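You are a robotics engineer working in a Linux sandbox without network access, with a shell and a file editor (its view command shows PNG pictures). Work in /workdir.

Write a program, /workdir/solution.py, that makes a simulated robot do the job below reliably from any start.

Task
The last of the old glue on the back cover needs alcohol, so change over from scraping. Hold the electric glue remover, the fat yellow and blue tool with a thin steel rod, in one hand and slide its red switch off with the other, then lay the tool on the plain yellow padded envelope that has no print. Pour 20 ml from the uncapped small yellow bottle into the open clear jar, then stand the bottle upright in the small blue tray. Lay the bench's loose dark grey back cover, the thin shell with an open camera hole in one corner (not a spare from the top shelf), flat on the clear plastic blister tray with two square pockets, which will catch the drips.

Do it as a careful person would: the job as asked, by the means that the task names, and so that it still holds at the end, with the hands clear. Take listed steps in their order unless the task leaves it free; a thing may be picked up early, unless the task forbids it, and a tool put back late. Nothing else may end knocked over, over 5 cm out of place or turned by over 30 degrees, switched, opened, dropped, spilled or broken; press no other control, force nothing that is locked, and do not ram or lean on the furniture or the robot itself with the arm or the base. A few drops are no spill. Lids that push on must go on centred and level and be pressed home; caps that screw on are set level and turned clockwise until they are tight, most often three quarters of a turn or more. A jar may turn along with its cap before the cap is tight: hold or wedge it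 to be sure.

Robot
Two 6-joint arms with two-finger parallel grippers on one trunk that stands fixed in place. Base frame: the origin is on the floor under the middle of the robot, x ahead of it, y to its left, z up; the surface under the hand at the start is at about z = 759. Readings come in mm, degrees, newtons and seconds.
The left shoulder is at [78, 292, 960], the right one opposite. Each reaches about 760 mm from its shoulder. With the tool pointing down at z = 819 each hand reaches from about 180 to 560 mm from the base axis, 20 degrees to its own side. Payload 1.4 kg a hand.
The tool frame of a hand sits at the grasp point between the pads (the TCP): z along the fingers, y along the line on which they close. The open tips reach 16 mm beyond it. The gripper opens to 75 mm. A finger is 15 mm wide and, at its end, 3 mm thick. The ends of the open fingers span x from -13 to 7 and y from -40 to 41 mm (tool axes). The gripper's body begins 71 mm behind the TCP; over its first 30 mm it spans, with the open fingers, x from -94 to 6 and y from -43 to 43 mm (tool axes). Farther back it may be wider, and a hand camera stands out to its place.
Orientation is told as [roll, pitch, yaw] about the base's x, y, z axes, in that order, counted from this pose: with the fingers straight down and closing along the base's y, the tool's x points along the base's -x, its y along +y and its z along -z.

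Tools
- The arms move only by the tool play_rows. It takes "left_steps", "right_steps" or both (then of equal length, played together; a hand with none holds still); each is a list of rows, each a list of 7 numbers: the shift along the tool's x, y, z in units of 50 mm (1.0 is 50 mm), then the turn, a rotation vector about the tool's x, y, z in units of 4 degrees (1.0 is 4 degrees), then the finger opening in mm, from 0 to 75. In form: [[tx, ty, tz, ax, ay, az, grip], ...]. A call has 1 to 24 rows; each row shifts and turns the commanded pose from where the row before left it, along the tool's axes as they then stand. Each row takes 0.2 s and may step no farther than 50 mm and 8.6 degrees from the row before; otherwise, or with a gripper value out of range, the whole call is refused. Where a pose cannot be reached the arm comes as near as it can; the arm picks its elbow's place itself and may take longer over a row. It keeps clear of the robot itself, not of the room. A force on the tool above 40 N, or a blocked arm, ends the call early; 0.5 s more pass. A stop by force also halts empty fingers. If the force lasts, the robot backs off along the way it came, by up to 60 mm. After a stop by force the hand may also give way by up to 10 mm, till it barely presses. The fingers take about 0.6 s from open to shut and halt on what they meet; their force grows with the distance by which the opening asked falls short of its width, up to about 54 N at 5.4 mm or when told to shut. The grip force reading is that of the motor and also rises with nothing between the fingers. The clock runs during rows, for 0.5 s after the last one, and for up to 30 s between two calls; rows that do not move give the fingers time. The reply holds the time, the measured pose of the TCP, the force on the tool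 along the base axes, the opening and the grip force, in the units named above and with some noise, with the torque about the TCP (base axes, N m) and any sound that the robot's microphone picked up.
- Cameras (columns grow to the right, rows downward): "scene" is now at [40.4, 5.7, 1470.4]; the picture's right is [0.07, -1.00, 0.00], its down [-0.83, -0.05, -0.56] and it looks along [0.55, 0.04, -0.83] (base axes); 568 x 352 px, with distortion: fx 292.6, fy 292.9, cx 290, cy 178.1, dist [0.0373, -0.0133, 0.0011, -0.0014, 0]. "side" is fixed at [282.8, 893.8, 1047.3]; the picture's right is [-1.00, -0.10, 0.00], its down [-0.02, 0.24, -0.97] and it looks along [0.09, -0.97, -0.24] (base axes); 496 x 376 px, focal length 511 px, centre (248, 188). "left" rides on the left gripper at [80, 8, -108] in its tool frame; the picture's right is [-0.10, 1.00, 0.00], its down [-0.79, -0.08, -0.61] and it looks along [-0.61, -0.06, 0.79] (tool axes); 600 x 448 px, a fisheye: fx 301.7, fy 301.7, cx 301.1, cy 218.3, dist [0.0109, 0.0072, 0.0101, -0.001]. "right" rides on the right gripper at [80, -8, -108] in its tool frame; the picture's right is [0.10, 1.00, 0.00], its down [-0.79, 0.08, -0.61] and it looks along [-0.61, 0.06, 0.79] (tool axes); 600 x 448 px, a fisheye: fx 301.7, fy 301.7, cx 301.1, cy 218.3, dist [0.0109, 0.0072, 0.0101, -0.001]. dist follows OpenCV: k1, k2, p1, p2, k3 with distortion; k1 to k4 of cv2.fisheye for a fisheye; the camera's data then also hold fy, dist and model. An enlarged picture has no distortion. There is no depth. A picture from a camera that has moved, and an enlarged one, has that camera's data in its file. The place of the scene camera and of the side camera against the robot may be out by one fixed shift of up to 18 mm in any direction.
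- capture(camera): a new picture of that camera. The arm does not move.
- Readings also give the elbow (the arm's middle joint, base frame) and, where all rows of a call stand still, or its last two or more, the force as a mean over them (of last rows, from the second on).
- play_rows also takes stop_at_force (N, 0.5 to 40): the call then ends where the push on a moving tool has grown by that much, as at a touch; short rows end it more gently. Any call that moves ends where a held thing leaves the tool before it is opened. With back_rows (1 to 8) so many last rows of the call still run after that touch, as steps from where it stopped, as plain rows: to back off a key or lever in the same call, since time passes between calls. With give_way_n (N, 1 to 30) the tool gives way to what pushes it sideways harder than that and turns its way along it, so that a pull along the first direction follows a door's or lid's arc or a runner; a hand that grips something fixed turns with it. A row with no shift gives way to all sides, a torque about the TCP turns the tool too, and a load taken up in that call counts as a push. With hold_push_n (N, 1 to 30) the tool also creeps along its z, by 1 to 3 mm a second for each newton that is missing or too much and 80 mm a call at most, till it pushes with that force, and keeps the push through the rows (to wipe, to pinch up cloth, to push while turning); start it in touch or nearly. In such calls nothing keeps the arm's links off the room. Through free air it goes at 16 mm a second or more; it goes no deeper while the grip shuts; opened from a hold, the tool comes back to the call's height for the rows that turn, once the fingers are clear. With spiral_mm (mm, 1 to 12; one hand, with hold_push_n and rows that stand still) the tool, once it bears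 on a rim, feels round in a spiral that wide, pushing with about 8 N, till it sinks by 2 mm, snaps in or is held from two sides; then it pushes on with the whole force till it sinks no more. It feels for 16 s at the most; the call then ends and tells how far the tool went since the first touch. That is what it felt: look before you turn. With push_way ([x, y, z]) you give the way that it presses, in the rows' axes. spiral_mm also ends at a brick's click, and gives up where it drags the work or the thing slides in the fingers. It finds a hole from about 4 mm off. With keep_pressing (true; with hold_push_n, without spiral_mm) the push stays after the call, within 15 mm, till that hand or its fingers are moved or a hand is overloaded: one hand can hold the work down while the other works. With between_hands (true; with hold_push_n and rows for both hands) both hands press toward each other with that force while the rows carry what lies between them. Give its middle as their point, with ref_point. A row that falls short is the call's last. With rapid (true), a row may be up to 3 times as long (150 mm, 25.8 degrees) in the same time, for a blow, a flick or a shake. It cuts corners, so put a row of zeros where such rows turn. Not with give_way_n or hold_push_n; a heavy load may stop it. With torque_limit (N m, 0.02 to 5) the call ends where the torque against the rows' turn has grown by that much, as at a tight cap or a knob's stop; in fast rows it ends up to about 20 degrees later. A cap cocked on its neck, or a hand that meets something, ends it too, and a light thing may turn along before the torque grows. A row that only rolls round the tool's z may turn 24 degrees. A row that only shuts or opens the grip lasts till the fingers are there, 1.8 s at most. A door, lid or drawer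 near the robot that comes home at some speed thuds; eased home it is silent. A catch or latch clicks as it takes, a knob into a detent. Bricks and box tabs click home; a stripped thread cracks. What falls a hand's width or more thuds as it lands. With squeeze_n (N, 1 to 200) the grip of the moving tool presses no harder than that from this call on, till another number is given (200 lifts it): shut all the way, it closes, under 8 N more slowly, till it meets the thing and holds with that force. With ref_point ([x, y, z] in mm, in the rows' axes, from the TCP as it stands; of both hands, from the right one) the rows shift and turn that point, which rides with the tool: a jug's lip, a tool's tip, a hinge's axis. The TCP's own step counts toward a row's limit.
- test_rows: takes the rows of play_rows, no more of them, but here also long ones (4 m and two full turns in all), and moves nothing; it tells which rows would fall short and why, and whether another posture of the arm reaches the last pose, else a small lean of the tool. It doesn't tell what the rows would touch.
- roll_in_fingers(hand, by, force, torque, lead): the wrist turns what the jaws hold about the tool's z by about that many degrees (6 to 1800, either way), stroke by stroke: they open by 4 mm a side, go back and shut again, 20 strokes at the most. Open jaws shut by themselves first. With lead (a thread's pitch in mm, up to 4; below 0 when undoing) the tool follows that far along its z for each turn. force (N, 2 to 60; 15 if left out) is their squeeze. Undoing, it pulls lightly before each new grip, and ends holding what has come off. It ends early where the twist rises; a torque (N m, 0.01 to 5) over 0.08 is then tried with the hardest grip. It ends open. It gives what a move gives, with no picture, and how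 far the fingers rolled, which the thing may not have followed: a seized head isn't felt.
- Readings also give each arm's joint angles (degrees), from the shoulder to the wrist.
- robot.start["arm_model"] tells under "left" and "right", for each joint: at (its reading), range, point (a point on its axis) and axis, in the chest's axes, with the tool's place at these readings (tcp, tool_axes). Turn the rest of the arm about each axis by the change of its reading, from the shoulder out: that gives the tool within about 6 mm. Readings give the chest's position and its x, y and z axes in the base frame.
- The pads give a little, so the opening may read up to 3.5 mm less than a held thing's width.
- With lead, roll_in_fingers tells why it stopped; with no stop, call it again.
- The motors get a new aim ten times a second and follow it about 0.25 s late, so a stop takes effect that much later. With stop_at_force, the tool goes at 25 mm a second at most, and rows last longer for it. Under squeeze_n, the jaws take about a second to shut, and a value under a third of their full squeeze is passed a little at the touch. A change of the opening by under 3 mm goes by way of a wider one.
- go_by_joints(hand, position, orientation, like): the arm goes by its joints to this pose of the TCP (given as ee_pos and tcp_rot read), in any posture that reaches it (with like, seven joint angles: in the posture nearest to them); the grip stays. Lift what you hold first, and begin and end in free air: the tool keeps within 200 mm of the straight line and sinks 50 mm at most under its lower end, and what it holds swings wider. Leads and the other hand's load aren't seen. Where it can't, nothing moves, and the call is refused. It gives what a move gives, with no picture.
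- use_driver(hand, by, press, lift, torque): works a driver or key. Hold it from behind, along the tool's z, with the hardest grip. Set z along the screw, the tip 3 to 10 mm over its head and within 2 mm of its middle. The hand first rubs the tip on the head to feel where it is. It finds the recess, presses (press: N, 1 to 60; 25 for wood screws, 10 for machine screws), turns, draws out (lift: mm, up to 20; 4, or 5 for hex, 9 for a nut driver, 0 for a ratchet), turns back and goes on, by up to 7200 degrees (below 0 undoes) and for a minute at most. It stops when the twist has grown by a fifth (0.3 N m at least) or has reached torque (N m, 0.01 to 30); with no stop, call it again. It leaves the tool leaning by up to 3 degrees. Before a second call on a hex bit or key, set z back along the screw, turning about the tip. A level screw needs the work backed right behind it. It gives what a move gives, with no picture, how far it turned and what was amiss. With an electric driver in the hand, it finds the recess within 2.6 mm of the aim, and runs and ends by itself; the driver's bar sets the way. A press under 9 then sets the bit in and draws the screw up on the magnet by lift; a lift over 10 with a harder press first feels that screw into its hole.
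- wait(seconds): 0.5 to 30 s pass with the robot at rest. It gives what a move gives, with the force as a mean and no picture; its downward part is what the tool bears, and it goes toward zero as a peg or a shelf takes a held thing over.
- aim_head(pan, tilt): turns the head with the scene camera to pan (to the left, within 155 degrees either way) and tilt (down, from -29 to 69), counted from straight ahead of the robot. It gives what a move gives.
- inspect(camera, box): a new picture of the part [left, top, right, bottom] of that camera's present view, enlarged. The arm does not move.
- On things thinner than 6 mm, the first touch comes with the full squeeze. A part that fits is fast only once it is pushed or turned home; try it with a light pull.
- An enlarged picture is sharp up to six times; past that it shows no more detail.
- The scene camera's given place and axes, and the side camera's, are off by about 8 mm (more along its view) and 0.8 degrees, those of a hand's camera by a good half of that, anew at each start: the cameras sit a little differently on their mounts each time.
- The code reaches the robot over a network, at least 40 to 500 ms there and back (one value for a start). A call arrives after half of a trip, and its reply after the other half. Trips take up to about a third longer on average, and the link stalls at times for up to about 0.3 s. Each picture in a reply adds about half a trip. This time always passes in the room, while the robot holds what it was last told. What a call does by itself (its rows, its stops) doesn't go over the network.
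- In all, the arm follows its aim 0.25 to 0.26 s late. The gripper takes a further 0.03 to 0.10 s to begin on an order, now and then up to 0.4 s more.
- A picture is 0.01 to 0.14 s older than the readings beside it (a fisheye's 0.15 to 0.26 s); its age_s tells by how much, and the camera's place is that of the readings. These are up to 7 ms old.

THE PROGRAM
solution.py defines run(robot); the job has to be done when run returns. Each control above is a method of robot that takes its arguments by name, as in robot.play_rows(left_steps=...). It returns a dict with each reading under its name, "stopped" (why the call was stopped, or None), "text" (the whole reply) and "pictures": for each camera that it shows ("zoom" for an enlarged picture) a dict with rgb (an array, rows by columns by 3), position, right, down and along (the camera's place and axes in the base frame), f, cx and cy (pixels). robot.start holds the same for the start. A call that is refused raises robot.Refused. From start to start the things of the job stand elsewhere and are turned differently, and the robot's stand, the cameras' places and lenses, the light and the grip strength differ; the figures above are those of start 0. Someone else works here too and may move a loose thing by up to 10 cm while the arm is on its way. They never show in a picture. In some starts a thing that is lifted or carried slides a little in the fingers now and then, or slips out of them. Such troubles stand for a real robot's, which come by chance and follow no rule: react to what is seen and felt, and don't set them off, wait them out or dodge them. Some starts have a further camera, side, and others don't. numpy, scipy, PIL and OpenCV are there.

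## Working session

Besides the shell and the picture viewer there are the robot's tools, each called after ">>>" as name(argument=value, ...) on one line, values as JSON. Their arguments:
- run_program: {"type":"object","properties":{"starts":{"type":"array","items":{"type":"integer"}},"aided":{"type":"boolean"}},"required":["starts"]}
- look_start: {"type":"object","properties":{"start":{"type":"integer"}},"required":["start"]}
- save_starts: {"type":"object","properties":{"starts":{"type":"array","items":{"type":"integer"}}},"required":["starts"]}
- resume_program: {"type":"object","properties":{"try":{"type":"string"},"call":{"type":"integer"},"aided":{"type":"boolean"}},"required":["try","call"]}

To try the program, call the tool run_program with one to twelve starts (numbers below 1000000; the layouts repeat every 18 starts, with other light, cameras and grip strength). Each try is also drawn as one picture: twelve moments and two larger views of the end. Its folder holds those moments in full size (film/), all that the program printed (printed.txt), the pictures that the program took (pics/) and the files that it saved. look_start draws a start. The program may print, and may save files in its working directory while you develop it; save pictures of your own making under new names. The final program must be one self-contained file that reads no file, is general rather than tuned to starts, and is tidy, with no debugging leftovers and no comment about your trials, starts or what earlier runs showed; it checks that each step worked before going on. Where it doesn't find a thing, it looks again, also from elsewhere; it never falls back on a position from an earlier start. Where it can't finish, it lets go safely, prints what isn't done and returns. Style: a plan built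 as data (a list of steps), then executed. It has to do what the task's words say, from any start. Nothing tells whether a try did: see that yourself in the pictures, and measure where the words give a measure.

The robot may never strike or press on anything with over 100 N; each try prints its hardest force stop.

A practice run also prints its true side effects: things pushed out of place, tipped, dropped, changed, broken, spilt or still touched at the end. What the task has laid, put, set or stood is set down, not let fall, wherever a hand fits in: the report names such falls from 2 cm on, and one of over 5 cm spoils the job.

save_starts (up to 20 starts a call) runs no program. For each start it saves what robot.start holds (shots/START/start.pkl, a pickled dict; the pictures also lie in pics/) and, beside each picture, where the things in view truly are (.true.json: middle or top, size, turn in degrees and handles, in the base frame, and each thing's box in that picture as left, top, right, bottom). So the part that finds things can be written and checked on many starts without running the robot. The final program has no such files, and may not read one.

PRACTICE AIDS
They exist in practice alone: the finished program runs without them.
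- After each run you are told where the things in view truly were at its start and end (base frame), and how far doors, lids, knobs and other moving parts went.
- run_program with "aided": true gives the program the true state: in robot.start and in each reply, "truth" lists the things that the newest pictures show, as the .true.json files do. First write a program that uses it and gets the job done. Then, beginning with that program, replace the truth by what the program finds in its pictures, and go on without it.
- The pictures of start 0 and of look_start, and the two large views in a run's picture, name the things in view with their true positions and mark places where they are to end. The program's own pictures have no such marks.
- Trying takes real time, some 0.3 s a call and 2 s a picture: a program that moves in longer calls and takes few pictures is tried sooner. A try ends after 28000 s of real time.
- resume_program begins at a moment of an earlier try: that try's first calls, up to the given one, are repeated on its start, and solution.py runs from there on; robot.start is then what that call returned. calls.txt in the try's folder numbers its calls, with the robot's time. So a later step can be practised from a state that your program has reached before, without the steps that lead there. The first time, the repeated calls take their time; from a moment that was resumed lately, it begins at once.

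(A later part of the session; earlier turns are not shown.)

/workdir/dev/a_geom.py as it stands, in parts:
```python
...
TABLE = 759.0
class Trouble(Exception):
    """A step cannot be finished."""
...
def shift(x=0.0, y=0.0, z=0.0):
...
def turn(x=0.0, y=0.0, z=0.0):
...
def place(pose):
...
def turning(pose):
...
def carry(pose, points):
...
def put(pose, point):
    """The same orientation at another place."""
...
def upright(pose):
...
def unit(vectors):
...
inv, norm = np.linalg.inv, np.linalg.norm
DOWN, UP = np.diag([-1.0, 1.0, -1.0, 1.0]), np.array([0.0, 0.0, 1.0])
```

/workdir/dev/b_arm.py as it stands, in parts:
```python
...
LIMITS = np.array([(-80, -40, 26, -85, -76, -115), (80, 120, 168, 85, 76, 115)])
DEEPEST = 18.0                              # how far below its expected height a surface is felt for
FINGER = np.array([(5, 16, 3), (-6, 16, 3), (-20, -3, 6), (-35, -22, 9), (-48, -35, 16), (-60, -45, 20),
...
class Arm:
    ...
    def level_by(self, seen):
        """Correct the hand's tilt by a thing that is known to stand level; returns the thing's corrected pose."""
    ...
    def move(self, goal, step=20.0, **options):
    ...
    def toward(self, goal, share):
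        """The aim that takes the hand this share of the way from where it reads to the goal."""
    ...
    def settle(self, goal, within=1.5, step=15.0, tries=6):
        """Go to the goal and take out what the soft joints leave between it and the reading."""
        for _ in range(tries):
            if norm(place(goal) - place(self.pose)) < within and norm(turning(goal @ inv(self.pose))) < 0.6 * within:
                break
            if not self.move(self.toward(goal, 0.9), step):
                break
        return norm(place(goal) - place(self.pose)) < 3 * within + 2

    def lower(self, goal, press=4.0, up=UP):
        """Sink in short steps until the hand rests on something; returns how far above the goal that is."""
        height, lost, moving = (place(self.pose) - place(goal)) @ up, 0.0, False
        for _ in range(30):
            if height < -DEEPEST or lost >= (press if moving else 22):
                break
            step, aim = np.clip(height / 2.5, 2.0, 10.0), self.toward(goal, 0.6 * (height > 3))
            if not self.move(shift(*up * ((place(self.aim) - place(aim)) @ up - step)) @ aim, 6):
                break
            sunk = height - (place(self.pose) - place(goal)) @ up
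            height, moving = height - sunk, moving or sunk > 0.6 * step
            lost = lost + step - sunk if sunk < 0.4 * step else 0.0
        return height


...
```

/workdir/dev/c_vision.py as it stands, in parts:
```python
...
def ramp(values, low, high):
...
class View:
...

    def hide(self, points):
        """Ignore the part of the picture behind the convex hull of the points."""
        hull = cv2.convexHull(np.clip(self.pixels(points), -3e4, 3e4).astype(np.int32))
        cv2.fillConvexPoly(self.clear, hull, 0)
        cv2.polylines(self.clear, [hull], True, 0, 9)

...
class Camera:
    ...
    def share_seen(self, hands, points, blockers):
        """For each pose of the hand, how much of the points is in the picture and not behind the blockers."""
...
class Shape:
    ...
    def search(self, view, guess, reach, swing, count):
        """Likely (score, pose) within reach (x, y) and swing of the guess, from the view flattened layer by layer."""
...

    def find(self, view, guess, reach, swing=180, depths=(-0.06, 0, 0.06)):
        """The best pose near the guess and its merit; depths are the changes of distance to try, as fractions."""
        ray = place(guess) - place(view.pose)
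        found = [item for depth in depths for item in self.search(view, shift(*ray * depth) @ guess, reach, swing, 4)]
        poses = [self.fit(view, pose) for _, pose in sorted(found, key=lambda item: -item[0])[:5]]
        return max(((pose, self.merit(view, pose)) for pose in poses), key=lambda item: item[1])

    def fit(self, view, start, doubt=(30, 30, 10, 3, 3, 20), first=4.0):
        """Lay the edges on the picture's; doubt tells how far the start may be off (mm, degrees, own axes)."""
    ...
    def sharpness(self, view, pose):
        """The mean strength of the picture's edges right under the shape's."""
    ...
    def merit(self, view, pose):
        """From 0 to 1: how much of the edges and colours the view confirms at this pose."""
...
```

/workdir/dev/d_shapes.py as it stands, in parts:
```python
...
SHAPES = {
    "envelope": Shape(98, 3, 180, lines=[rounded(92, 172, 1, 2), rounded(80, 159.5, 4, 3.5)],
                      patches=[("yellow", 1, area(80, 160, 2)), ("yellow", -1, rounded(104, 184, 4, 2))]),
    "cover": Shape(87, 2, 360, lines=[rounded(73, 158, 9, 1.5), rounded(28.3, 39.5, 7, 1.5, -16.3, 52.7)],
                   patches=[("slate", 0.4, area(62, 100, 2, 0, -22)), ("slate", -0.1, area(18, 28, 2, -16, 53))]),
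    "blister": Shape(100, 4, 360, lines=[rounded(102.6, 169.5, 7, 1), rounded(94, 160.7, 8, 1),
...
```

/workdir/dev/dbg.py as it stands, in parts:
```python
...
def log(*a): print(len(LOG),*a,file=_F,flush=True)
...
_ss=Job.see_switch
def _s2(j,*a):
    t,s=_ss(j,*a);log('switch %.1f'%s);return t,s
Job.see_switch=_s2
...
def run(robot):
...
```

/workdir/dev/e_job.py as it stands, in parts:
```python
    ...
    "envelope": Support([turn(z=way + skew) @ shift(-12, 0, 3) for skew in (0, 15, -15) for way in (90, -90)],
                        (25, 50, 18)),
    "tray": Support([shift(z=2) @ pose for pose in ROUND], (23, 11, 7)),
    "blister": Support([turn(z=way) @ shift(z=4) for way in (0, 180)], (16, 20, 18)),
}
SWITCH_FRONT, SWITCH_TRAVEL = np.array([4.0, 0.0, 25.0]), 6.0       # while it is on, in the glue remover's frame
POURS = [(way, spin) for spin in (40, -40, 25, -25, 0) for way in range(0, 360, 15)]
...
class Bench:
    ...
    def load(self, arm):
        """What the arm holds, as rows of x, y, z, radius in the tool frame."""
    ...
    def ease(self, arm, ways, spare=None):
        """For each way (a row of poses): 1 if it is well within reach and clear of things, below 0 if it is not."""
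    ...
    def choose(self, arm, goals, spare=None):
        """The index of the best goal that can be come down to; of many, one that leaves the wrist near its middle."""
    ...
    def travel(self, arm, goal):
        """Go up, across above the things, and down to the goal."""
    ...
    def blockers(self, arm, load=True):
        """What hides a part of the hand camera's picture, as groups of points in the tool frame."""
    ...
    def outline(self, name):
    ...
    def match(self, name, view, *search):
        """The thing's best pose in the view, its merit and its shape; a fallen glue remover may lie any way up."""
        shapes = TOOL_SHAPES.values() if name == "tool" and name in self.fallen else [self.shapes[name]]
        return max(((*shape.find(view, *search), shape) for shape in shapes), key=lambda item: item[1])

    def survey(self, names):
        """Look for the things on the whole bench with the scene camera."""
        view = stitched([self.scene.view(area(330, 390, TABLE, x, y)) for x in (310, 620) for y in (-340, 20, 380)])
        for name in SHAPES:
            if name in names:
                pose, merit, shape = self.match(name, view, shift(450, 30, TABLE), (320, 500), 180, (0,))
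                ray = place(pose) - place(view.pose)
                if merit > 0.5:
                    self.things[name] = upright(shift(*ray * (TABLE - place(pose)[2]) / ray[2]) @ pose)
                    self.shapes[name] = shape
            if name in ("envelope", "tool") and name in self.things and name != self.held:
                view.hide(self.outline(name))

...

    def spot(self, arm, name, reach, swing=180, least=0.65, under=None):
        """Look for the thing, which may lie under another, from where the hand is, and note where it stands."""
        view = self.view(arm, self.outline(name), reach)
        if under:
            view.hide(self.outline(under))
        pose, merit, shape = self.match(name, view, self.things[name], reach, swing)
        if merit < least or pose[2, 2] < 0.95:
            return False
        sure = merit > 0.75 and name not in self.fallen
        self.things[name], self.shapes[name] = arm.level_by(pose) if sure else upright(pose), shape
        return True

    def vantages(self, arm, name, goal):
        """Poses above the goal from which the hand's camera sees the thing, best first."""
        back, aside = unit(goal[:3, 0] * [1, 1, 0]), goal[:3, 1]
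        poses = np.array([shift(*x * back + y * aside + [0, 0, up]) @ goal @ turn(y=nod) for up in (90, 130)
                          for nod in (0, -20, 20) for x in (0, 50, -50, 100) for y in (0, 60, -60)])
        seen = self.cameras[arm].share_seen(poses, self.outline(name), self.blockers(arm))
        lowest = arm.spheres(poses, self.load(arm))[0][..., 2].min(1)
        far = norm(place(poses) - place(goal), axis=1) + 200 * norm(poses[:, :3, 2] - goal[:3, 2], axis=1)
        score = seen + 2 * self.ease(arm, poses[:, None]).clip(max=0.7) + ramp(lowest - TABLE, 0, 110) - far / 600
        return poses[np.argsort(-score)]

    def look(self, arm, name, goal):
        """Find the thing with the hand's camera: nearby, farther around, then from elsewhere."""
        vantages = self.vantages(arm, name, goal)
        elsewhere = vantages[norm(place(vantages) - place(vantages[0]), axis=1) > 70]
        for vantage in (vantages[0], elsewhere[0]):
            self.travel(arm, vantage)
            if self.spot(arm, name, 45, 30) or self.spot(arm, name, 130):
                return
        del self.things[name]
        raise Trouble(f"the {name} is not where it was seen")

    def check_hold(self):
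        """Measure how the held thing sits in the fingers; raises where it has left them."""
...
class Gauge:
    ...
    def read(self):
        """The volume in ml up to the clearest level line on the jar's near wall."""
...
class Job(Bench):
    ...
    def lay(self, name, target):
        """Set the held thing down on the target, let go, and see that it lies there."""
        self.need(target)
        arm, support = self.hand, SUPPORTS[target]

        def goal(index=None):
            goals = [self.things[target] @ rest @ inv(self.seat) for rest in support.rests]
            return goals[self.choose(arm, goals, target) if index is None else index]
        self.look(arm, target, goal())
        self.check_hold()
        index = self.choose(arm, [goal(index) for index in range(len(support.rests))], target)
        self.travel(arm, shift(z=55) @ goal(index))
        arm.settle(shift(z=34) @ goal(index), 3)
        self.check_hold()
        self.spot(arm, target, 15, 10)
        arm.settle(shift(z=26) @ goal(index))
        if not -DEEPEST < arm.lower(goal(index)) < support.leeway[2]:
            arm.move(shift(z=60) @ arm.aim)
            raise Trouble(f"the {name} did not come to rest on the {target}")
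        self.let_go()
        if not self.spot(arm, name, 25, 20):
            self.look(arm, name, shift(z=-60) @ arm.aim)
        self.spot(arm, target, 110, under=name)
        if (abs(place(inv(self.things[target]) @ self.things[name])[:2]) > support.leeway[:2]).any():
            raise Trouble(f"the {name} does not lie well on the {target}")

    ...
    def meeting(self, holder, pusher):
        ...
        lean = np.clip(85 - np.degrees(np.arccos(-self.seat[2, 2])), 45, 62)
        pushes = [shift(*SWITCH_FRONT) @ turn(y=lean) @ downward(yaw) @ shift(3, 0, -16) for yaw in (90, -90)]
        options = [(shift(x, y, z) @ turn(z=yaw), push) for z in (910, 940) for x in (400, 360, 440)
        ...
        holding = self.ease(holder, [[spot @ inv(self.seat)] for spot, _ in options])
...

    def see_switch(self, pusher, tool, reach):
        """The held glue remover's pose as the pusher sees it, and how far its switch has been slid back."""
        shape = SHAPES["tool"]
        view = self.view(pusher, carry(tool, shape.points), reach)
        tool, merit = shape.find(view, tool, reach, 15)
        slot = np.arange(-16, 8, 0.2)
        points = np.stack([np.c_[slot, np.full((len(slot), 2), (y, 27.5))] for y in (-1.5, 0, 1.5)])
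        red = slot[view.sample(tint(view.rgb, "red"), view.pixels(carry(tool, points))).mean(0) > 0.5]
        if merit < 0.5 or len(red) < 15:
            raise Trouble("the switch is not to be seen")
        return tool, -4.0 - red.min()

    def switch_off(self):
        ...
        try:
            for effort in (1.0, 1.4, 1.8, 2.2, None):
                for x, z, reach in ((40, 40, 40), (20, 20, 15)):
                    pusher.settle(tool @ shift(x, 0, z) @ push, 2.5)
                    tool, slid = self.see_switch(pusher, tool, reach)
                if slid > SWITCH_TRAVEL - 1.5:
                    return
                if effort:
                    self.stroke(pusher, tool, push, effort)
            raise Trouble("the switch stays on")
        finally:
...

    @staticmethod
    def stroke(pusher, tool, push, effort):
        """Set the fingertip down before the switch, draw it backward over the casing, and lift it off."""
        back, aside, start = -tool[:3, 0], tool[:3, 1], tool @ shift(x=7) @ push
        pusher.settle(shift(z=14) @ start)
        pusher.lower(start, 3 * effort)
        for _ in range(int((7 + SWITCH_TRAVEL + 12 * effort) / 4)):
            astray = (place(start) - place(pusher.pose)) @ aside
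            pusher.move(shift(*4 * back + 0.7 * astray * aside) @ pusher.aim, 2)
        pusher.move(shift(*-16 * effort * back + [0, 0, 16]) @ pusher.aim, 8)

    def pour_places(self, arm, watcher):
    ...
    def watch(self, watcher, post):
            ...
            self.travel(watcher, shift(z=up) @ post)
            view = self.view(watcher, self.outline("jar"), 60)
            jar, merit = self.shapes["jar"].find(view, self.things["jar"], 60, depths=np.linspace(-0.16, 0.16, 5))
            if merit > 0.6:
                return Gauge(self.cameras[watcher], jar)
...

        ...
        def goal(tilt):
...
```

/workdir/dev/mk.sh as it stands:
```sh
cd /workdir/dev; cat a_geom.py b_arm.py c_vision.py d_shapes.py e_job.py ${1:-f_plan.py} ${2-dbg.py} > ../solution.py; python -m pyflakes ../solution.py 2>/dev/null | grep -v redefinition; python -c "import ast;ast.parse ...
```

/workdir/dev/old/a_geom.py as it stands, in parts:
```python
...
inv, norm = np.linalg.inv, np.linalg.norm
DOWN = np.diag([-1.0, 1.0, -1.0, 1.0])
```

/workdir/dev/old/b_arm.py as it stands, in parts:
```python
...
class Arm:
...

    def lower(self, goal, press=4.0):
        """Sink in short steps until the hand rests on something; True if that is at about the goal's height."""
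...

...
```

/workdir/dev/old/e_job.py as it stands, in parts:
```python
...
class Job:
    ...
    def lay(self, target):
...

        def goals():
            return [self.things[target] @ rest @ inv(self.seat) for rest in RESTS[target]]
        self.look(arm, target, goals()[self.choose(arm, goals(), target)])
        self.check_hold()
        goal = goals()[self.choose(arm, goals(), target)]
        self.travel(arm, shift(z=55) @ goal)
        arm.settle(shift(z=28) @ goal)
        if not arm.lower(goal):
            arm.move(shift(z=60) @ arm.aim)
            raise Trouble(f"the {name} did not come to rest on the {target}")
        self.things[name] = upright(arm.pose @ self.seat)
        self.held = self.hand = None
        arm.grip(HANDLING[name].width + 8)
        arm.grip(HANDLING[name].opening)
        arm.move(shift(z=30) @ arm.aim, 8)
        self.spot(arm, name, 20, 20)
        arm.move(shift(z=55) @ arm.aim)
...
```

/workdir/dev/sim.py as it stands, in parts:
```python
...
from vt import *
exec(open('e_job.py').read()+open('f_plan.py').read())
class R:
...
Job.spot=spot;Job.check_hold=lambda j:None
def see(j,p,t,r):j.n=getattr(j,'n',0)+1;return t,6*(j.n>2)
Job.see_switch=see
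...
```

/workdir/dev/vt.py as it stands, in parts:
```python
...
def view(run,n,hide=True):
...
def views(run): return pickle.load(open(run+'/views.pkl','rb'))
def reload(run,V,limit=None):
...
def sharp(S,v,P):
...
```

```bash
cd /workdir/runs; grep -n "rounded(94" ../dev/d_shapes.py | head -2; for r in 008_start2 008_start6 008_start7 008_start8 007_start2 007_start3; do echo $r; awk "/>> lay \['cover'/{f=1} f" $r/log.txt | grep -E "see blister|mv . travel|see cover spot" | sed 's/ lag.*//' | cut -c1-125 | head -6; done
```

```text
55:    "blister": Shape(100, 4, 360, lines=[rounded(102.6, 169.5, 7, 1), rounded(94, 160.7, 8, 1),
008_start2
259    mv r travel 10 at [ 398.6 -234.4  911.3]
260 see blister spot 0.87 [ 447.5 -219.7  756.5] tilt [-7.4 -0. ] yaw -3.0 ('d', [2.5, 22.1, -2.5])
262    mv r travel 8 at [ 448.2 -168.   832.6]
265 see blister spot 0.31 [ 440.1 -231.1  757.6] tilt [ 0.7 -0.3] yaw -2.6 ('d', [13.0, -11.4, 6.1])
276 see cover spot 0.99 [ 414.3 -220.4  764.1] tilt [ 3.9 -1.2] yaw -3.3 ('d', [-11.2, 0.4, -1.6])
277 see blister spot 0.62 [ 451.  -219.   758.9] tilt [ 2.9 -0. ] yaw -2.2 ('d', [23.8, 0.7, 7.4])
008_start6
330    mv r travel 11 at [ 385.7 -156.2  902.3]
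331 see blister spot 0.78 [ 399.6 -173.7  772.6] tilt [ 1.5 -3.8] yaw -12.8 ('d', [-21.3, 2.3, 13.6])
333    mv r travel 4 at [ 436.8 -130.4  843.8]
337 see blister spot 0.22 [ 408.8 -171.7  765.6] tilt [-0.  0.] yaw -10.4 ('d', [5.8, 10.6, -8.9])
360 see cover spot 0.98 [ 406.3 -189.4  776. ] tilt [-1.1  3.3] yaw -14.0 ('d', [1.2, -5.3, 3.9])
361 see blister spot 0.76 [ 405.2 -178.2  774.2] tilt [-1.3  1.9] yaw 163.9 ('d', [2.2, 4.1, -0.3])
008_start7
260    mv r travel 22 at [ 555.9 -286.1  862.3]
261 see blister spot 0.98 [ 508.5 -214.6  755.7] tilt [-2.1  2.3] yaw 171.9 ('d', [-16.3, 15.4, -3.3])
263    mv r travel 15 at [ 483.8 -256.2  842.5]
266 see blister spot 0.39 [ 499.5 -223.   743.2] tilt [-1.8 -1.3] yaw 170.8 ('d', [-5.2, -12.5, -17.2])
282 see cover spot 0.98 [ 506.5 -210.2  762.9] tilt [-0.3 -1.5] yaw 171.5 ('d', [0.9, -1.1, -4.7])
283 see blister spot 0.98 [ 503.1 -212.2  759. ] tilt [-0.8  1.2] yaw 170.9 ('d', [-1.7, -1.7, -1.3])
008_start8
260    mv r travel 11 at [ 400.7 -163.1  911.9]
261 see blister spot 0.85 [ 442.6 -173.5  757.9] tilt [ 1.1 -2.3] yaw -3.4 ('d', [-2.1, -7.4, -1.1])
263    mv r travel 9 at [ 466.9 -128.4  844.1]
266 see blister spot 0.39 [ 448.6 -164.3  743.8] tilt [1.1 0.4] yaw -4.0 ('d', [3.0, 15.3, -15.6])
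281 see cover spot 0.95 [ 441.1 -182.1  761.8] tilt [-0.1  1.5] yaw -3.0 ('d', [-3.7, -0.9, -2.8])
282 see blister spot 0.97 [ 441.1 -175.8  759.8] tilt [ 0.8 -0.1] yaw -3.4 ('d', [-4.6, 3.7, 0.4])
007_start2
312    mv r travel 5 at [ 399.5 -235.   908.9]
313 see blister spot 0.92 [ 449.3 -221.2  758.2] tilt [ 1.5 -2.1] yaw -2.1 ('d', [4.2, 20.6, -0.8])
315    mv r travel 10 at [ 475.6 -176.2  842.3]
319 see blister spot 0.32 [ 460.2 -213.9  751.7] tilt [-0.5 -0.8] yaw -2.5 ('d', [7.1, 12.7, -7.3])
341 see cover spot 0.97 [ 457.6 -232.6  763.3] tilt [-1.1  1.5] yaw -1.4 ('d', [3.0, -4.0, 2.8])
342 see blister spot 0.83 [ 456.8 -218.5  763.7] tilt [-1.1  4.7] yaw -0.2 ('d', [3.7, 8.1, 4.6])
007_start3
241    mv r travel 17 at [ 471.9 -312.6  914.8]
242 see blister spot 0.90 [ 489.5 -295.9  760.8] tilt [-2.5 -0.6] yaw 88.9 ('d', [17.2, -24.3, 1.8])
244    mv r travel 7 at [ 438.  -279.5  842.9]
248 see blister spot 0.41 [ 478.3 -289.4  758.9] tilt [-0.8  3.1] yaw 89.3 ('d', [-4.5, 8.2, -1.1])
265 see cover spot 0.96 [ 482.3 -301.   765.7] tilt [-2.3  2. ] yaw 89.3 ('d', [0.1, -3.0, 4.4])
266 see blister spot 0.47 [ 467.3 -286.6  776.3] tilt [-0.2  0.4] yaw 90.4 ('d', [-15.5, 10.9, 16.3])
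```

```bash
cd /workdir/runs; for r in 00[678]*; do echo -n "$r "; grep -B1 "see jar watch" $r/log.txt | head -2 | sed 's/ lag.*//' | cut -c1-120 | tr '\n' ' '; echo; done; cd 008_start14; grep "see jar spot" log.txt | head -2; python ../../dev/mont.py /tmp/m.png 3 450 $(grep "see jar watch" log.txt | head -3 | awk '{printf "v%03d_jar.jpg ",$1}')
```

```text
006_start2 
007_start2 113    mv r travel 12 at [ 460.9 -121.4  884.8] 114 see jar watch 0.86 [407.8  61.2 755.9] tilt [1.6 0. ] yaw 17.1 ('d', [0.8, 9.8, 2.2]) 
007_start3 114    mv r travel 13 at [395.1 -18.2 873.3] 115 see jar watch 0.83 [357.1 169.  766.1] tilt [ 0.6 -2. ] yaw 23.0 ('d', [2.5, 20.6, 18.7]) 
007_start7 259    mv r travel 12 at [275.5   0.3 951.2] 260 see jar watch 0.93 [527.2 222.5 776.8] tilt [-2.2 -1.4] yaw 8.9 ('d', [15.5, 29.8, 27.4]) 
008_start14 152    mv r travel 14 at [270.6  61.9 928.8] 153 see jar watch 0.35 [493.1 255.4 743.2] tilt [ 2.8 -0.7] yaw -1.3 ('d', [-30.6, 30.0, 5.7]) 
008_start2 111    mv r travel 11 at [ 375.4 -127.3  879.9] 112 see jar watch 0.95 [411.9  52.1 755.8] tilt [1.6 0.6] yaw -4.8 ('d', [5.9, -0.3, 3.0]) 
008_start6 186    mv r travel 14 at [421.4   9.5 885.4] 187 see jar watch 0.97 [374.4 164.6 769.7] tilt [-0.2 -1.6] yaw -1.0 ('d', [-1.6, -10.2, 12.3]) 
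008_start7 124    mv r travel 12 at [292.4  -2.  955.7] 125 see jar watch 0.95 [527.8 219.9 776.1] tilt [-1.4 -0.7] yaw -0.3 ('d', [8.0, 20.0, 19.6]) 
008_start8 114    mv r travel 15 at [403.8  23.9 888.1] 115 see jar watch 0.88 [364.8 210.  764.7] tilt [ 0.1 -2.2] yaw -7.0 ('d', [6.7, 19.2, 6.1]) 
008_start9 222    mv r travel 12 at [ 476.  -109.   876.5] 223 see jar watch 0.88 [442.8  72.  752.8] tilt [1.6 0.6] yaw 6.6 ('d', [6.9, 6.9, 3.8]) 
149 see jar spot 0.93 [524.2 230.1 738.4] tilt [-0.1 -1.3] yaw -0.2 ('d', [6.3, 2.5, -20.6])
160 see jar spot 0.89 [526.1 227.1 694.9] tilt [-3.7 -2.9] yaw 13.8 ('d', [2.3, 1.6, -42.5])
```

View /tmp/m.png

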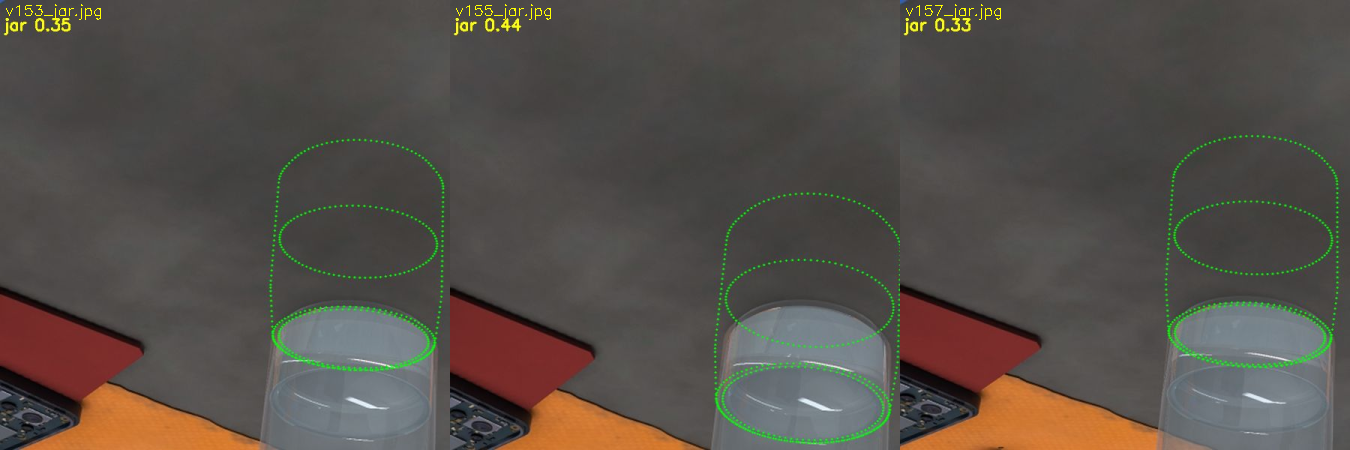

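```bash
cd /workdir/runs/008_start14; grep -B1 "see jar spot" log.txt | sed 's/ lag.*//' | cut -c1-120 | grep -v '^--'; python ../../dev/mont.py /tmp/m.png 3 450 $(grep "see jar spot" log.txt | head -3 | awk '{printf "v%03d_jar.jpg ",$1}'); cd ..; for r in 00[78]*; do echo -n "$r "; grep "see jar spot" $r/log.txt | sed 's/\[ */[/' | awk '{printf "%.0f ",$8-759}'; echo; done
```

```text
148    mv l travel 10 at [448.1 191.1 944.1]
149 see jar spot 0.93 [524.2 230.1 738.4] tilt [-0.1 -1.3] yaw -0.2 ('d', [6.3, 2.5, -20.6])
159    mv l travel 7 at [455.  187.7 963.1]
160 see jar spot 0.89 [526.1 227.1 694.9] tilt [-3.7 -2.9] yaw 13.8 ('d', [2.3, 1.6, -42.5])
171    mv l travel 9 at [459.6 231.  920.1]
172 see jar spot 0.68 [530.8 252.6 689.4] tilt [-3.5 -3.1] yaw 15.9 ('d', [22.4, 39.2, 0.2])
183    mv l travel 7 at [514.4 192.2 920.2]
184 see jar spot 0.88 [514.8 223.7 718.7] tilt [-1.7 -1.2] yaw 18.8 ('d', [-16.0, -28.9, 29.2])
194    mv l travel 9 at [440.7 178.7 949.2]
195 see jar spot 0.86 [508.1 209.4 733. ] tilt [2.7 2.4] yaw 9.8 ('d', [-0.6, -10.3, 14.8])
007_start2 -3 3 -7 
007_start3 -2 -3 -4 -5 -7 
007_start7 -5 -9 3 5 -16 -8 4 5 7 8 9 10 10 10 10 10 
008_start14 -21 -64 -70 -40 -26 
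008_start2 -4 -4 3 3 4 4 4 5 5 5 5 5 6 
008_start6 -3 -12 1 2 3 4 5 5 5 6 6 6 
008_start7 -0 -7 5 6 8 9 9 10 10 10 10 11 
008_start8 -1 -4 -6 -7 -8 -8 -8 -8 -8 -8 -8 -8 
008_start9 -1 -2 -5 -7 -9 -10 -10 -10 -10 -10 -11 -11 -11 
```

View /tmp/m.png

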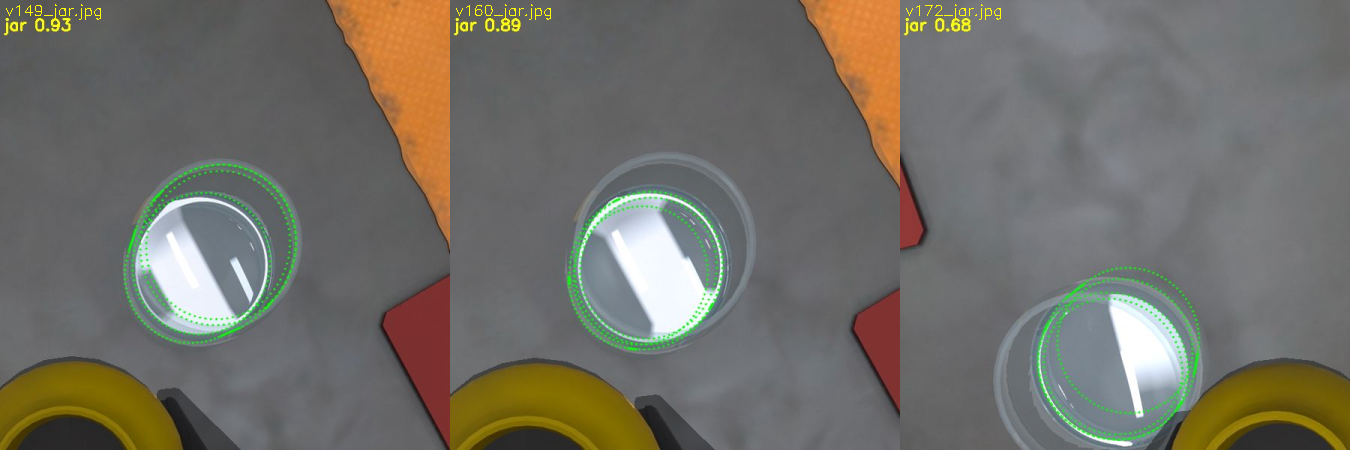

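```bash
cd /workdir/dev; cat > t22.py <<'E'
from vt import *
import glob
from multiprocessing import Pool
S=SHAPES['jar']
def cands(view,guess,reach,depths,n=5):
    ray=place(guess)-place(view.pose)
    found=[i for d in depths for i in S.search(view,shift(*ray*d)@guess,reach,0,4)]
    return [S.fit(view,p) for _,p in sorted(found,key=lambda i:-i[0])[:n]]
def one(run):
  out=[]
  for V in [V for V in views(run) if V['name']=='jar' and V['who'][0]=='spot'][:5]:
    v=reload(run,V);g=put(V['guess'],[*place(V['guess'])[:2],TABLE]);ray=unit(place(g)-place(v.pose))
    C=cands(v,g,45,(-.06,-.03,0,.03,.06),10);R=[(S.merit(v,P),sharp(S,v,P),P[2,3]-TABLE) for P in C]
    a=max(R,key=lambda r:r[0]);b=max(R,key=lambda r:r[0]+r[1]-(r[2]/70)**2)
    out.append('a%.0f %.0f: %.0f %.0f(%.2f %.2f)'%(np.degrees(np.arccos(-ray[2])),V['P'][2,3]-TABLE,a[2],b[2],b[0],b[1]))
  return run[-10:]+' '+' | '.join(out)
with Pool(4) as p:
  for l in p.map(one,sorted(glob.glob('/workdir/runs/00[78]*'))):print(l)
E
nproc; time python t22.py
```

```text
2
007_start2 a10 -3: -3 -3(0.98 0.58) | a8 3: -1 3(0.99 0.57) | a13 -7: -6 4(0.95 0.53)
007_start3 a9 -2: 0 0(0.99 0.51) | a13 -3: -2 -2(0.94 0.54) | a19 -4: -4 -4(0.89 0.52) | a24 -5: -4 -4(0.91 0.54) | a33 -7: -6 -6(0.97 0.59)
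007_start7 a9 -5: -11 -4(0.97 0.51) | a7 -9: -3 -9(0.99 0.56) | a12 3: 4 4(0.99 0.58) | a16 5: 5 6(0.92 0.54) | a12 -16: -5 -5(0.94 0.54)
08_start14 a12 -21: -21 -21(0.93 0.55) | a11 -64: -8 -8(0.96 0.53) | a14 -70: -16 1(0.79 0.49) | a9 -40: -11 -2(0.95 0.54) | a12 -26: -12 -12(0.89 0.47)
008_start2 a9 -4: 6 6(0.99 0.61) | a7 -4: -4 -4(0.96 0.51) | a12 3: 3 3(0.94 0.57) | a17 3: 3 3(0.91 0.55) | a21 4: 4 4(0.89 0.55)
008_start6 a15 -3: -3 -3(0.92 0.53) | a7 -12: -1 -1(0.98 0.59) | a12 1: 1 1(0.95 0.60) | a16 2: 2 2(0.95 0.58) | a22 3: 3 3(0.94 0.58)
008_start7 a9 -0: -0 -0(0.98 0.53) | a7 -7: -0 -0(0.96 0.48) | a12 5: 5 5(0.95 0.58) | a15 6: 6 6(0.93 0.55) | a21 8: 8 8(0.89 0.55)
008_start8 a3 -1: -11 -1(0.97 0.58) | a6 -4: -9 -4(0.97 0.56) | a12 -6: -5 -5(0.93 0.56) | a17 -7: -7 -7(0.90 0.55) | a22 -8: -8 -8(0.89 0.57)
008_start9 a9 -1: -1 -1(0.97 0.53) | a8 -2: -7 -2(0.96 0.55) | a12 -5: -5 -5(0.94 0.56) | a17 -7: -7 -7(0.93 0.56) | a23 -9: -9 -9(0.90 0.56)
real	0m26.096s
user	0m47.082s
sys	0m0.883s
```

```bash
cd /workdir/dev; python - <<'E'
import json,glob
T={}
for s in range(18):
  for f in glob.glob(f'../shots/{s}/pics/*.true.json'):
    for t in json.load(open(f))['things']:
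      T.setdefault(t['name'],{})[s]=t
import numpy as np
for n,d in T.items():
    C=np.array([t.get('centre',t.get('top',[0,0,0])) for t in d.values()]);sz=list(d.values())[0].get('size',[0,0,0])
    top=C[:,2].max()+sz[2]/2
    if top>759+28: print(n,len(d),'x',C[:,0].min(),C[:,0].max(),'y',C[:,1].min(),C[:,1].max(),'size',sz,'top %.0f'%(top-759))
E
python mont.py /tmp/m.png 2 700 ../shots/9/pics/*scene.png ../shots/14/pics/*scene.png
```

```text
yellow needle bottle 18 x 325.0 502.0 y -133.0 105.0 size [36.0, 36.0, 95.0] top 94
alcohol jar 18 x 326.0 517.0 y -18.0 227.0 size [60.0, 60.0, 64.0] top 64
needle cap 10 x 450.0 600.0 y 350.0 500.0 size [26.0, 25.0, 49.0] top 48Traceback (most recent call last):
  File "<stdin>", line 10, in <module>
IndexError: list index out of range
```

View /tmp/m.png

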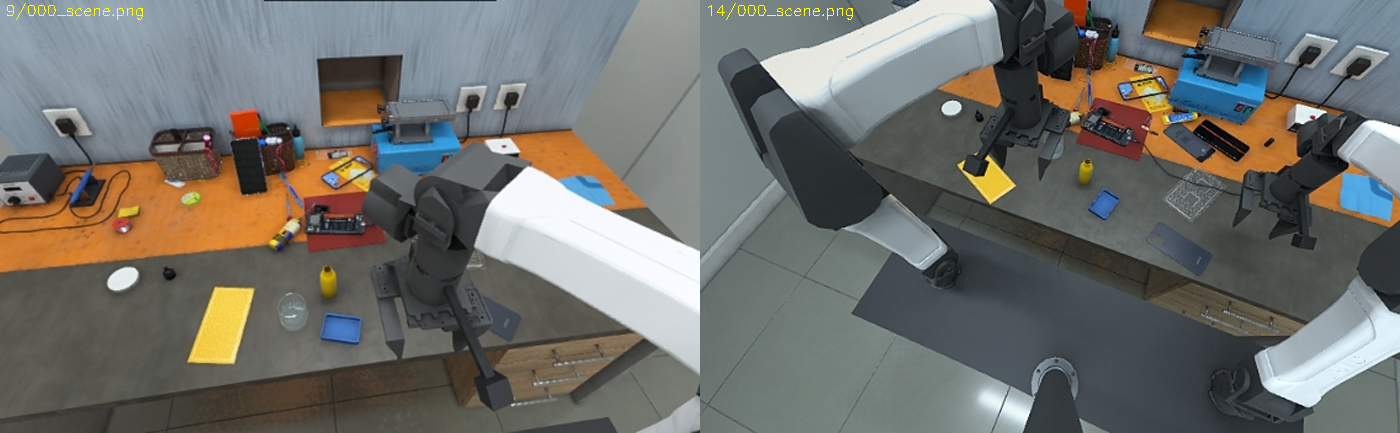

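```bash
cd /workdir/dev; python - <<'E'
import json,glob
import numpy as np
T={}
for s in range(18):
  for f in glob.glob(f'../shots/{s}/pics/*.true.json'):
    for t in json.load(open(f))['things']:
      T.setdefault(t['name'],{})[s]=t
for n,d in T.items():
    d=[t for t in d.values() if 'centre' in t and len(t.get('size',[]))==3]
    if not d: continue
    C=np.array([t['centre'] for t in d]);sz=d[0]['size'];top=C[:,2].max()+sz[2]/2
    if top>759+40 and C[:,0].min()<860 and abs(C[:,1]).min()<600: print(n,'x',C[:,0].min(),C[:,0].max(),'y',C[:,1].min(),C[:,1].max(),sz,'top %.0f'%(top-759))
print({n:(min(t['centre'][0] for t in T[n].values()),max(t['centre'][0] for t in T[n].values())) for n in('electric glue remover',)})
E
```

```text
yellow needle bottle x 325.0 502.0 y -133.0 105.0 [36.0, 36.0, 95.0] top 94
alcohol jar x 326.0 517.0 y -18.0 227.0 [60.0, 60.0, 64.0] top 64
needle cap x 450.0 600.0 y 350.0 500.0 [26.0, 25.0, 49.0] top 48
{'electric glue remover': (533.0, 683.0)}
```

```bash
cd /workdir/dev; python - <<'E'
def sub(f,*pairs):
    s=open(f).read()
    for a,b in pairs:
        assert s.count(a)==1,(f,s.count(a),a)
        s=s.replace(a,b)
    open(f,'w').write(s)
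sub('b_arm.py',
('DEEPEST = 18.0 ','DEEPEST = 28.0 '),
('''            if not self.move(self.toward(goal, 0.9), step):
                break''','''            if not self.move(self.toward(goal, 0.9), step) or norm(place(self.aim) - place(self.pose)) > 22:
                break'''),
('def lower(self, goal, press=4.0, up=UP):','def lower(self, goal, press=4.0):'),
('''height, lost, moving = (place(self.pose) - place(goal)) @ up, 0.0, False
        for _ in range(30):''','''height, lost, moving = self.pose[2, 3] - goal[2, 3], 0.0, False
        for _ in range(40):'''),
('''shift(*up * ((place(self.aim) - place(aim)) @ up - step)) @ aim, 6)''','''shift(z=self.aim[2, 3] - aim[2, 3] - step) @ aim, 6)'''),
('''sunk = height - (place(self.pose) - place(goal)) @ up''','''sunk = height - (self.pose[2, 3] - goal[2, 3])'''))
sub('a_geom.py',('DOWN, UP = np.diag([-1.0, 1.0, -1.0, 1.0]), np.array([0.0, 0.0, 1.0])','DOWN = np.diag([-1.0, 1.0, -1.0, 1.0])'))
sub('c_vision.py',
('''    def hide(self, points):''','''    def at_height(self, pose, height):
        """The pose, stood upright where its line of sight meets that height."""
        ray = place(pose) - place(self.pose)
        return upright(shift(*ray * (height - pose[2, 3]) / ray[2]) @ pose)

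    def hide(self, points):'''),
('''    def find(self, view, guess, reach, swing=180, depths=(-0.06, 0, 0.06)):
        """The best pose near the guess and its merit; depths are the changes of distance to try, as fractions."""
''','''    def find(self, view, guess, reach, swing=180, depths=(-0.06, -0.03, 0, 0.03, 0.06), floor=None):
        """The best pose near the guess and its merit.

        depths are the changes of distance to try, as fractions; floor is the height at which it should stand.
        """
        def rank(pose):
            astray = 0 if floor is None else pose[2, 3] - floor
            return self.merit(view, pose) * (1 + self.sharpness(view, pose)) - (astray / 60) ** 2
'''),
('''        poses = [self.fit(view, pose) for _, pose in sorted(found, key=lambda item: -item[0])[:5]]
        return max(((pose, self.merit(view, pose)) for pose in poses), key=lambda item: item[1])''',
'''        best = max((self.fit(view, pose) for _, pose in sorted(found, key=lambda item: -item[0])[:8]), key=rank)
        return best, self.merit(view, best)'''))
sub('e_job.py',
('(25, 50, 18)),','(25, 50, 25)),'),('(16, 20, 18)),','(16, 20, 25)),'),
('shape.find(view, *search), shape)','shape.find(view, *search, floor=TABLE), shape)'),
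('''                ray = place(pose) - place(view.pose)
                if merit > 0.5:
                    self.things[name] = upright(shift(*ray * (TABLE - place(pose)[2]) / ray[2]) @ pose)
                    self.shapes[name] = shape
''','''                if merit > 0.5:
                    self.things[name], self.shapes[name] = view.at_height(pose, TABLE), shape
'''),
('''    def spot(self, arm, name, reach, swing=180, least=0.65, under=None):
        """Look for the thing, which may lie under another, from where the hand is, and note where it stands."""
        view = self.view(arm, self.outline(name), reach)
        if under:
            view.hide(self.outline(under))
        pose, merit, shape = self.match(name, view, self.things[name], reach, swing)
        if merit < least or pose[2, 2] < 0.95:
            return False
        sure = merit > 0.75 and name not in self.fallen
        self.things[name], self.shapes[name] = arm.level_by(pose) if sure else upright(pose), shape
        return True
''','''    def spot(self, arm, name, reach, swing=180, least=0.65, behind=None):
        """Look for the thing from where the hand is, and note where it stands.

        A thing that is partly behind another one does not show its height and tilt well, so these are kept.
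        """
        view = self.view(arm, self.outline(name), reach)
        if behind not in (None, self.held):
            view.hide(self.outline(behind))
        pose, merit, shape = self.match(name, view, self.things[name], reach, swing)
        if merit < least or pose[2, 2] < 0.95 or abs(pose[2, 3] - TABLE) > 45:
            return False
        if behind:
            pose = view.at_height(pose, self.things[name][2, 3])
        elif merit > 0.75 and name not in self.fallen:
            pose = arm.level_by(pose)
        self.things[name], self.shapes[name] = upright(pose), shape
        return True
'''),
('''        """Poses above the goal from which the hand's camera sees the thing, best first."""
        back, aside = unit(goal[:3, 0] * [1, 1, 0]), goal[:3, 1]
        poses = np.array([shift(*x * back + y * aside + [0, 0, up]) @ goal @ turn(y=nod) for up in (90, 130)
                          for nod in (0, -20, 20) for x in (0, 50, -50, 100) for y in (0, 60, -60)])
        seen = self.cameras[arm].share_seen(poses, self.outline(name), self.blockers(arm))
''','''        """Poses above the goal from which the hand's camera sees the whole thing at a slant, best first."""
        back, aside, camera = unit(goal[:3, 0] * [1, 1, 0]), goal[:3, 1], self.cameras[arm]
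        poses = np.array([shift(*x * back + y * aside + [0, 0, up]) @ goal @ turn(y=nod)
                          for up in (90, 130) for nod in (0, -20, 20) for x in (0, 50, -50, 100)
                          for y in (0, 60, -60, 110, -110, 160, -160)])
        seen = camera.share_seen(poses, self.outline(name), self.blockers(arm)).clip(max=0.92)
        slant = norm(unit(place(poses @ camera.seat) - place(self.things[name]))[:, :2], axis=1).clip(max=0.35)
'''),
('''        score = seen + 2 * self.ease(arm, poses[:, None]).clip(max=0.7) + ramp(lowest - TABLE, 0, 110) - far / 600
''','''        ease = self.ease(arm, poses[:, None]).clip(max=0.7)
        score = 3 * seen + 1.5 * slant + 2 * ease + ramp(lowest - TABLE, 0, 110) - far / 600
'''),
('if self.spot(arm, name, 45, 30) or','if self.spot(arm, name, 45) or'),
('''        def goal(index=None):
            goals = [self.things[target] @ rest @ inv(self.seat) for rest in support.rests]
            return goals[self.choose(arm, goals, target) if index is None else index]
        self.look(arm, target, goal())
        self.check_hold()
        index = self.choose(arm, [goal(index) for index in range(len(support.rests))], target)
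        self.travel(arm, shift(z=55) @ goal(index))
        arm.settle(shift(z=34) @ goal(index), 3)
        self.check_hold()
        self.spot(arm, target, 15, 10)
        arm.settle(shift(z=26) @ goal(index))
        if not -DEEPEST < arm.lower(goal(index)) < support.leeway[2]:
''','''        def goals():
            return [self.things[target] @ rest @ inv(self.seat) for rest in support.rests]
        for _ in range(3):
            expected = goals()[self.choose(arm, goals(), target)]
            self.look(arm, target, expected)
            index = np.argmin([norm(turning(inv(expected) @ goal)) for goal in goals()])
            if norm(place(goals()[index]) - place(expected)) < 50:
                break
        aside = (place(arm.pose) - place(goals()[index])) * [1, 1, 0]
        for share, up in ((0.55, 68), (0, 48)):
            self.travel(arm, shift(*share * aside + [0, 0, up]) @ goals()[index])
            self.check_hold()
            self.spot(arm, target, 20, 10, 0.55, behind=name)
        arm.settle(shift(z=38) @ goals()[index], 2)
        if not -DEEPEST < arm.lower(goals()[index]) < support.leeway[2]:
'''),
('''        self.spot(arm, target, 110, under=name)
''','''        self.things[target][2, 3] = self.things[name][2, 3] - support.rests[0][2, 3]
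        self.spot(arm, target, 30, 10, 0.6, behind=name) or self.spot(arm, target, 120, behind=name)
'''),
('''    def see_switch(self, pusher, tool, reach):
        """The held glue remover's pose as the pusher sees it, and how far its switch has been slid back."""
        shape = SHAPES["tool"]
        view = self.view(pusher, carry(tool, shape.points), reach)
        tool, merit = shape.find(view, tool, reach, 15)
''','''    def see_switch(self, pusher, tool, reach):
        """The held glue remover's pose as the pusher sees it, and whether its switch is off (None if hidden)."""
        shape = SHAPES["tool"]
        view = self.view(pusher, carry(tool, shape.points), reach)
        tool, merit = shape.find(view, tool, reach, 15)
        if merit < 0.4:
            raise Trouble("the glue remover is not to be seen in the other hand")
'''),
('''        if merit < 0.5 or len(red) < 15:
            raise Trouble("the switch is not to be seen")
        return tool, -4.0 - red.min()
''','''        return tool, red.min() < SWITCH_BACK - 0.75 * SWITCH_TRAVEL if len(red) > 12 else None
'''),
('''SWITCH_FRONT, SWITCH_TRAVEL = np.array([4.0, 0.0, 25.0]), 6.0       # while it is on, in the glue remover's frame''',
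'''SWITCH_FRONT, SWITCH_BACK, SWITCH_TRAVEL = 4.0, -4.0, 6.0       # along the glue remover, while it is on'''),
('shift(*SWITCH_FRONT) @ turn(y=lean)','shift(SWITCH_FRONT, 0, 25) @ turn(y=lean)'),
('''            for effort in (1.0, 1.4, 1.8, 2.2, None):
                for x, z, reach in ((40, 40, 40), (20, 20, 15)):
                    pusher.settle(tool @ shift(x, 0, z) @ push, 2.5)
                    tool, slid = self.see_switch(pusher, tool, reach)
                if slid > SWITCH_TRAVEL - 1.5:
                    return
                if effort:
                    self.stroke(pusher, tool, push, effort)
''','''            for press in (3, 5, 7, None):
                for x, z, reach in ((40, 40, 40), (20, 20, 15)):
                    pusher.settle(tool @ shift(x, 0, z) @ push, 2.5)
                    tool, off = self.see_switch(pusher, tool, reach)
                if off:
                    return
                if press:
                    self.stroke(pusher, tool, push, press)
'''),
('''    @staticmethod
    def stroke(pusher, tool, push, effort):
        """Set the fingertip down before the switch, draw it backward over the casing, and lift it off."""
        back, aside, start = -tool[:3, 0], tool[:3, 1], tool @ shift(x=7) @ push
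        pusher.settle(shift(z=14) @ start)
        pusher.lower(start, 3 * effort)
        for _ in range(int((7 + SWITCH_TRAVEL + 12 * effort) / 4)):
            astray = (place(start) - place(pusher.pose)) @ aside
            pusher.move(shift(*4 * back + 0.7 * astray * aside) @ pusher.aim, 2)
        pusher.move(shift(*-16 * effort * back + [0, 0, 16]) @ pusher.aim, 8)
''','''    def stroke(self, pusher, tool, push, press):
        """Set the fingertip down before the switch, draw it backward until the switch has gone along, lift it off.

        Both arms give way under the push, so the camera tells how far the fingertip has really got.
        """
        pusher.settle(tool @ shift(7, 0, 14) @ push)
        pusher.lower(tool @ shift(x=7) @ push, press)
        for drawn in range(0, 60, 6):
            tool, off = self.see_switch(pusher, tool, 15)
            ahead, astray, _ = place(inv(tool) @ pusher.pose @ shift(z=16)) - place(push @ shift(z=16))
            if off or ahead < -2 * SWITCH_TRAVEL:
                break
            pusher.move(tool @ shift(-6, np.clip(-0.7 * astray, -4, 4)) @ inv(tool) @ pusher.aim, 2)
        pusher.move(tool @ shift(0.7 * drawn, 0, 16) @ inv(tool) @ pusher.aim, 8)
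'''),
('''            view = self.view(watcher, self.outline("jar"), 60)
            jar, merit = self.shapes["jar"].find(view, self.things["jar"], 60, depths=np.linspace(-0.16, 0.16, 5))
''','''            view = self.view(watcher, np.vstack([self.outline("jar") + [0, 0, z] for z in (-50, 50)]), 80)
            jar, merit = self.shapes["jar"].find(view, self.things["jar"], 130, depths=np.linspace(-0.32, 0.32, 9))
'''))
sub('dbg.py',("t,s=_ss(j,*a);log('switch %.1f'%s);return t,s","t,s=_ss(j,*a);log('switch',str(s)[0],'tip',place(inv(t)@a[0].pose@shift(z=16)));return t,s"))
E
grep -n "^import\|UP\b" *.py | grep -w UP | head; sed -i 's/return t,6\*(j.n>2)/return t,j.n>5/' sim.py; sh mk.sh; awk 'length>120' [a-f]_*.py | grep -v "^ *$" | head -5; (python sim.py 0 0 0 1 2 3 4 5 6 7 8 > /tmp/a.txt & python sim.py 0 0 9 10 11 12 13 14 15 16 17 >/tmp/b.txt; wait); cat /tmp/a.txt /tmp/b.txt | cut -c1-220
```

```text
    for name, target, middle in (("tool", "envelope", job.switch_off), ("bottle", "tray", lambda: job.pour(20)), ("cover", "blister", None)):
0 5s slack=-1(prepare:None:travel/park) arms=25(switch_off:tool:) room=16(pour:bottle:tilt_by/meter>jar) low=50 seen=78 hands=0(llr) tilt=-34 post=345(slack23)
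1 4s slack=-1(prepare:None:travel/park) arms=25(switch_off:tool:) room=-9(lay:cover:travel>bottle) low=50 seen=70 hands=0(llr) tilt=-33 post=345(slack24)
2 4s slack=-2(prepare:None:travel/park) arms=25(switch_off:tool:) room=16(pour:bottle:tilt_by/meter>jar) low=50 seen=69 hands=0(llr) tilt=-30 post=345(slack32)
3 4s slack=-2(prepare:None:travel/park) arms=25(switch_off:tool:) room=16(pour:bottle:tilt_by/meter>jar) low=50 seen=67 hands=0(lrr) tilt=-30 post=345(slack22)
4 4s slack=0(lay:cover:travel) arms=25(switch_off:tool:) room=16(pour:bottle:tilt_by/meter>jar) low=50 seen=69 hands=0(llr) tilt=-34 post=345(slack31)
5 4s slack=1(prepare:None:travel/park) arms=25(switch_off:tool:) room=10(lay:None:grip/let_go>jar) low=50 seen=59 hands=0(llr) tilt=-34 post=345(slack31)
6 3s slack=0(prepare:None:travel/park) arms=25(switch_off:tool:) room=16(pour:bottle:tilt_by/meter>jar) low=50 seen=69 hands=0(llr) tilt=-31 post=345(slack22)
7 3s slack=-1(prepare:None:travel/park) arms=25(switch_off:tool:) room=10(take:None:settle>jar) low=50 seen=69 hands=0(llr) tilt=-25 post=485(slack29)
8 4s slack=-1(prepare:None:travel/park) arms=25(switch_off:tool:) room=16(pour:bottle:tilt_by/meter>jar) low=50 seen=78 hands=0(llr) tilt=-25 post=345(slack12)
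9 4s slack=-1(prepare:None:travel/park) arms=25(switch_off:tool:) room=16(pour:bottle:tilt_by/meter>jar) low=50 seen=70 hands=0(llr) tilt=-30 post=345(slack29)
10 4s slack=0(prepare:None:travel/park) arms=25(switch_off:tool:) room=16(pour:bottle:tilt_by/meter>jar) low=50 seen=69 hands=0(llr) tilt=-31 post=345(slack16)
11 3s slack=1(prepare:None:travel/park) arms=25(switch_off:tool:) room=16(pour:bottle:tilt_by/meter>jar) low=50 seen=78 hands=0(lrr) tilt=-25 post=345(slack26)
12 4s slack=0(pour:bottle:travel/look) arms=25(switch_off:tool:) room=16(pour:bottle:tilt_by/meter>jar) low=50 seen=69 hands=0(llr) tilt=-31 post=345(slack19)
13 4s slack=-1(prepare:None:travel/park) arms=25(switch_off:tool:) room=16(pour:bottle:tilt_by/meter>jar) low=50 seen=59 hands=0(llr) tilt=-32 post=345(slack22)
14 4s slack=-1(prepare:None:travel/park) arms=25(switch_off:tool:) room=8(take:None:settle>jar) low=50 seen=70 hands=0(llr) tilt=-27 post=485(slack24)
15 3s slack=1(prepare:None:travel/park) arms=25(switch_off:tool:) room=14(take:bottle:grip>tray) low=50 seen=69 hands=0(lrr) tilt=-25 post=345(slack40)
16 3s slack=-1(prepare:None:travel/park) arms=25(switch_off:tool:) room=16(pour:bottle:tilt_by/meter>jar) low=50 seen=68 hands=0(llr) tilt=-28 post=345(slack28)
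17 3s slack=0(pour:bottle:travel/look) arms=25(switch_off:tool:) room=16(pour:bottle:tilt_by/meter>jar) low=50 seen=69 hands=0(llr) tilt=-25 post=345(slack40)
```

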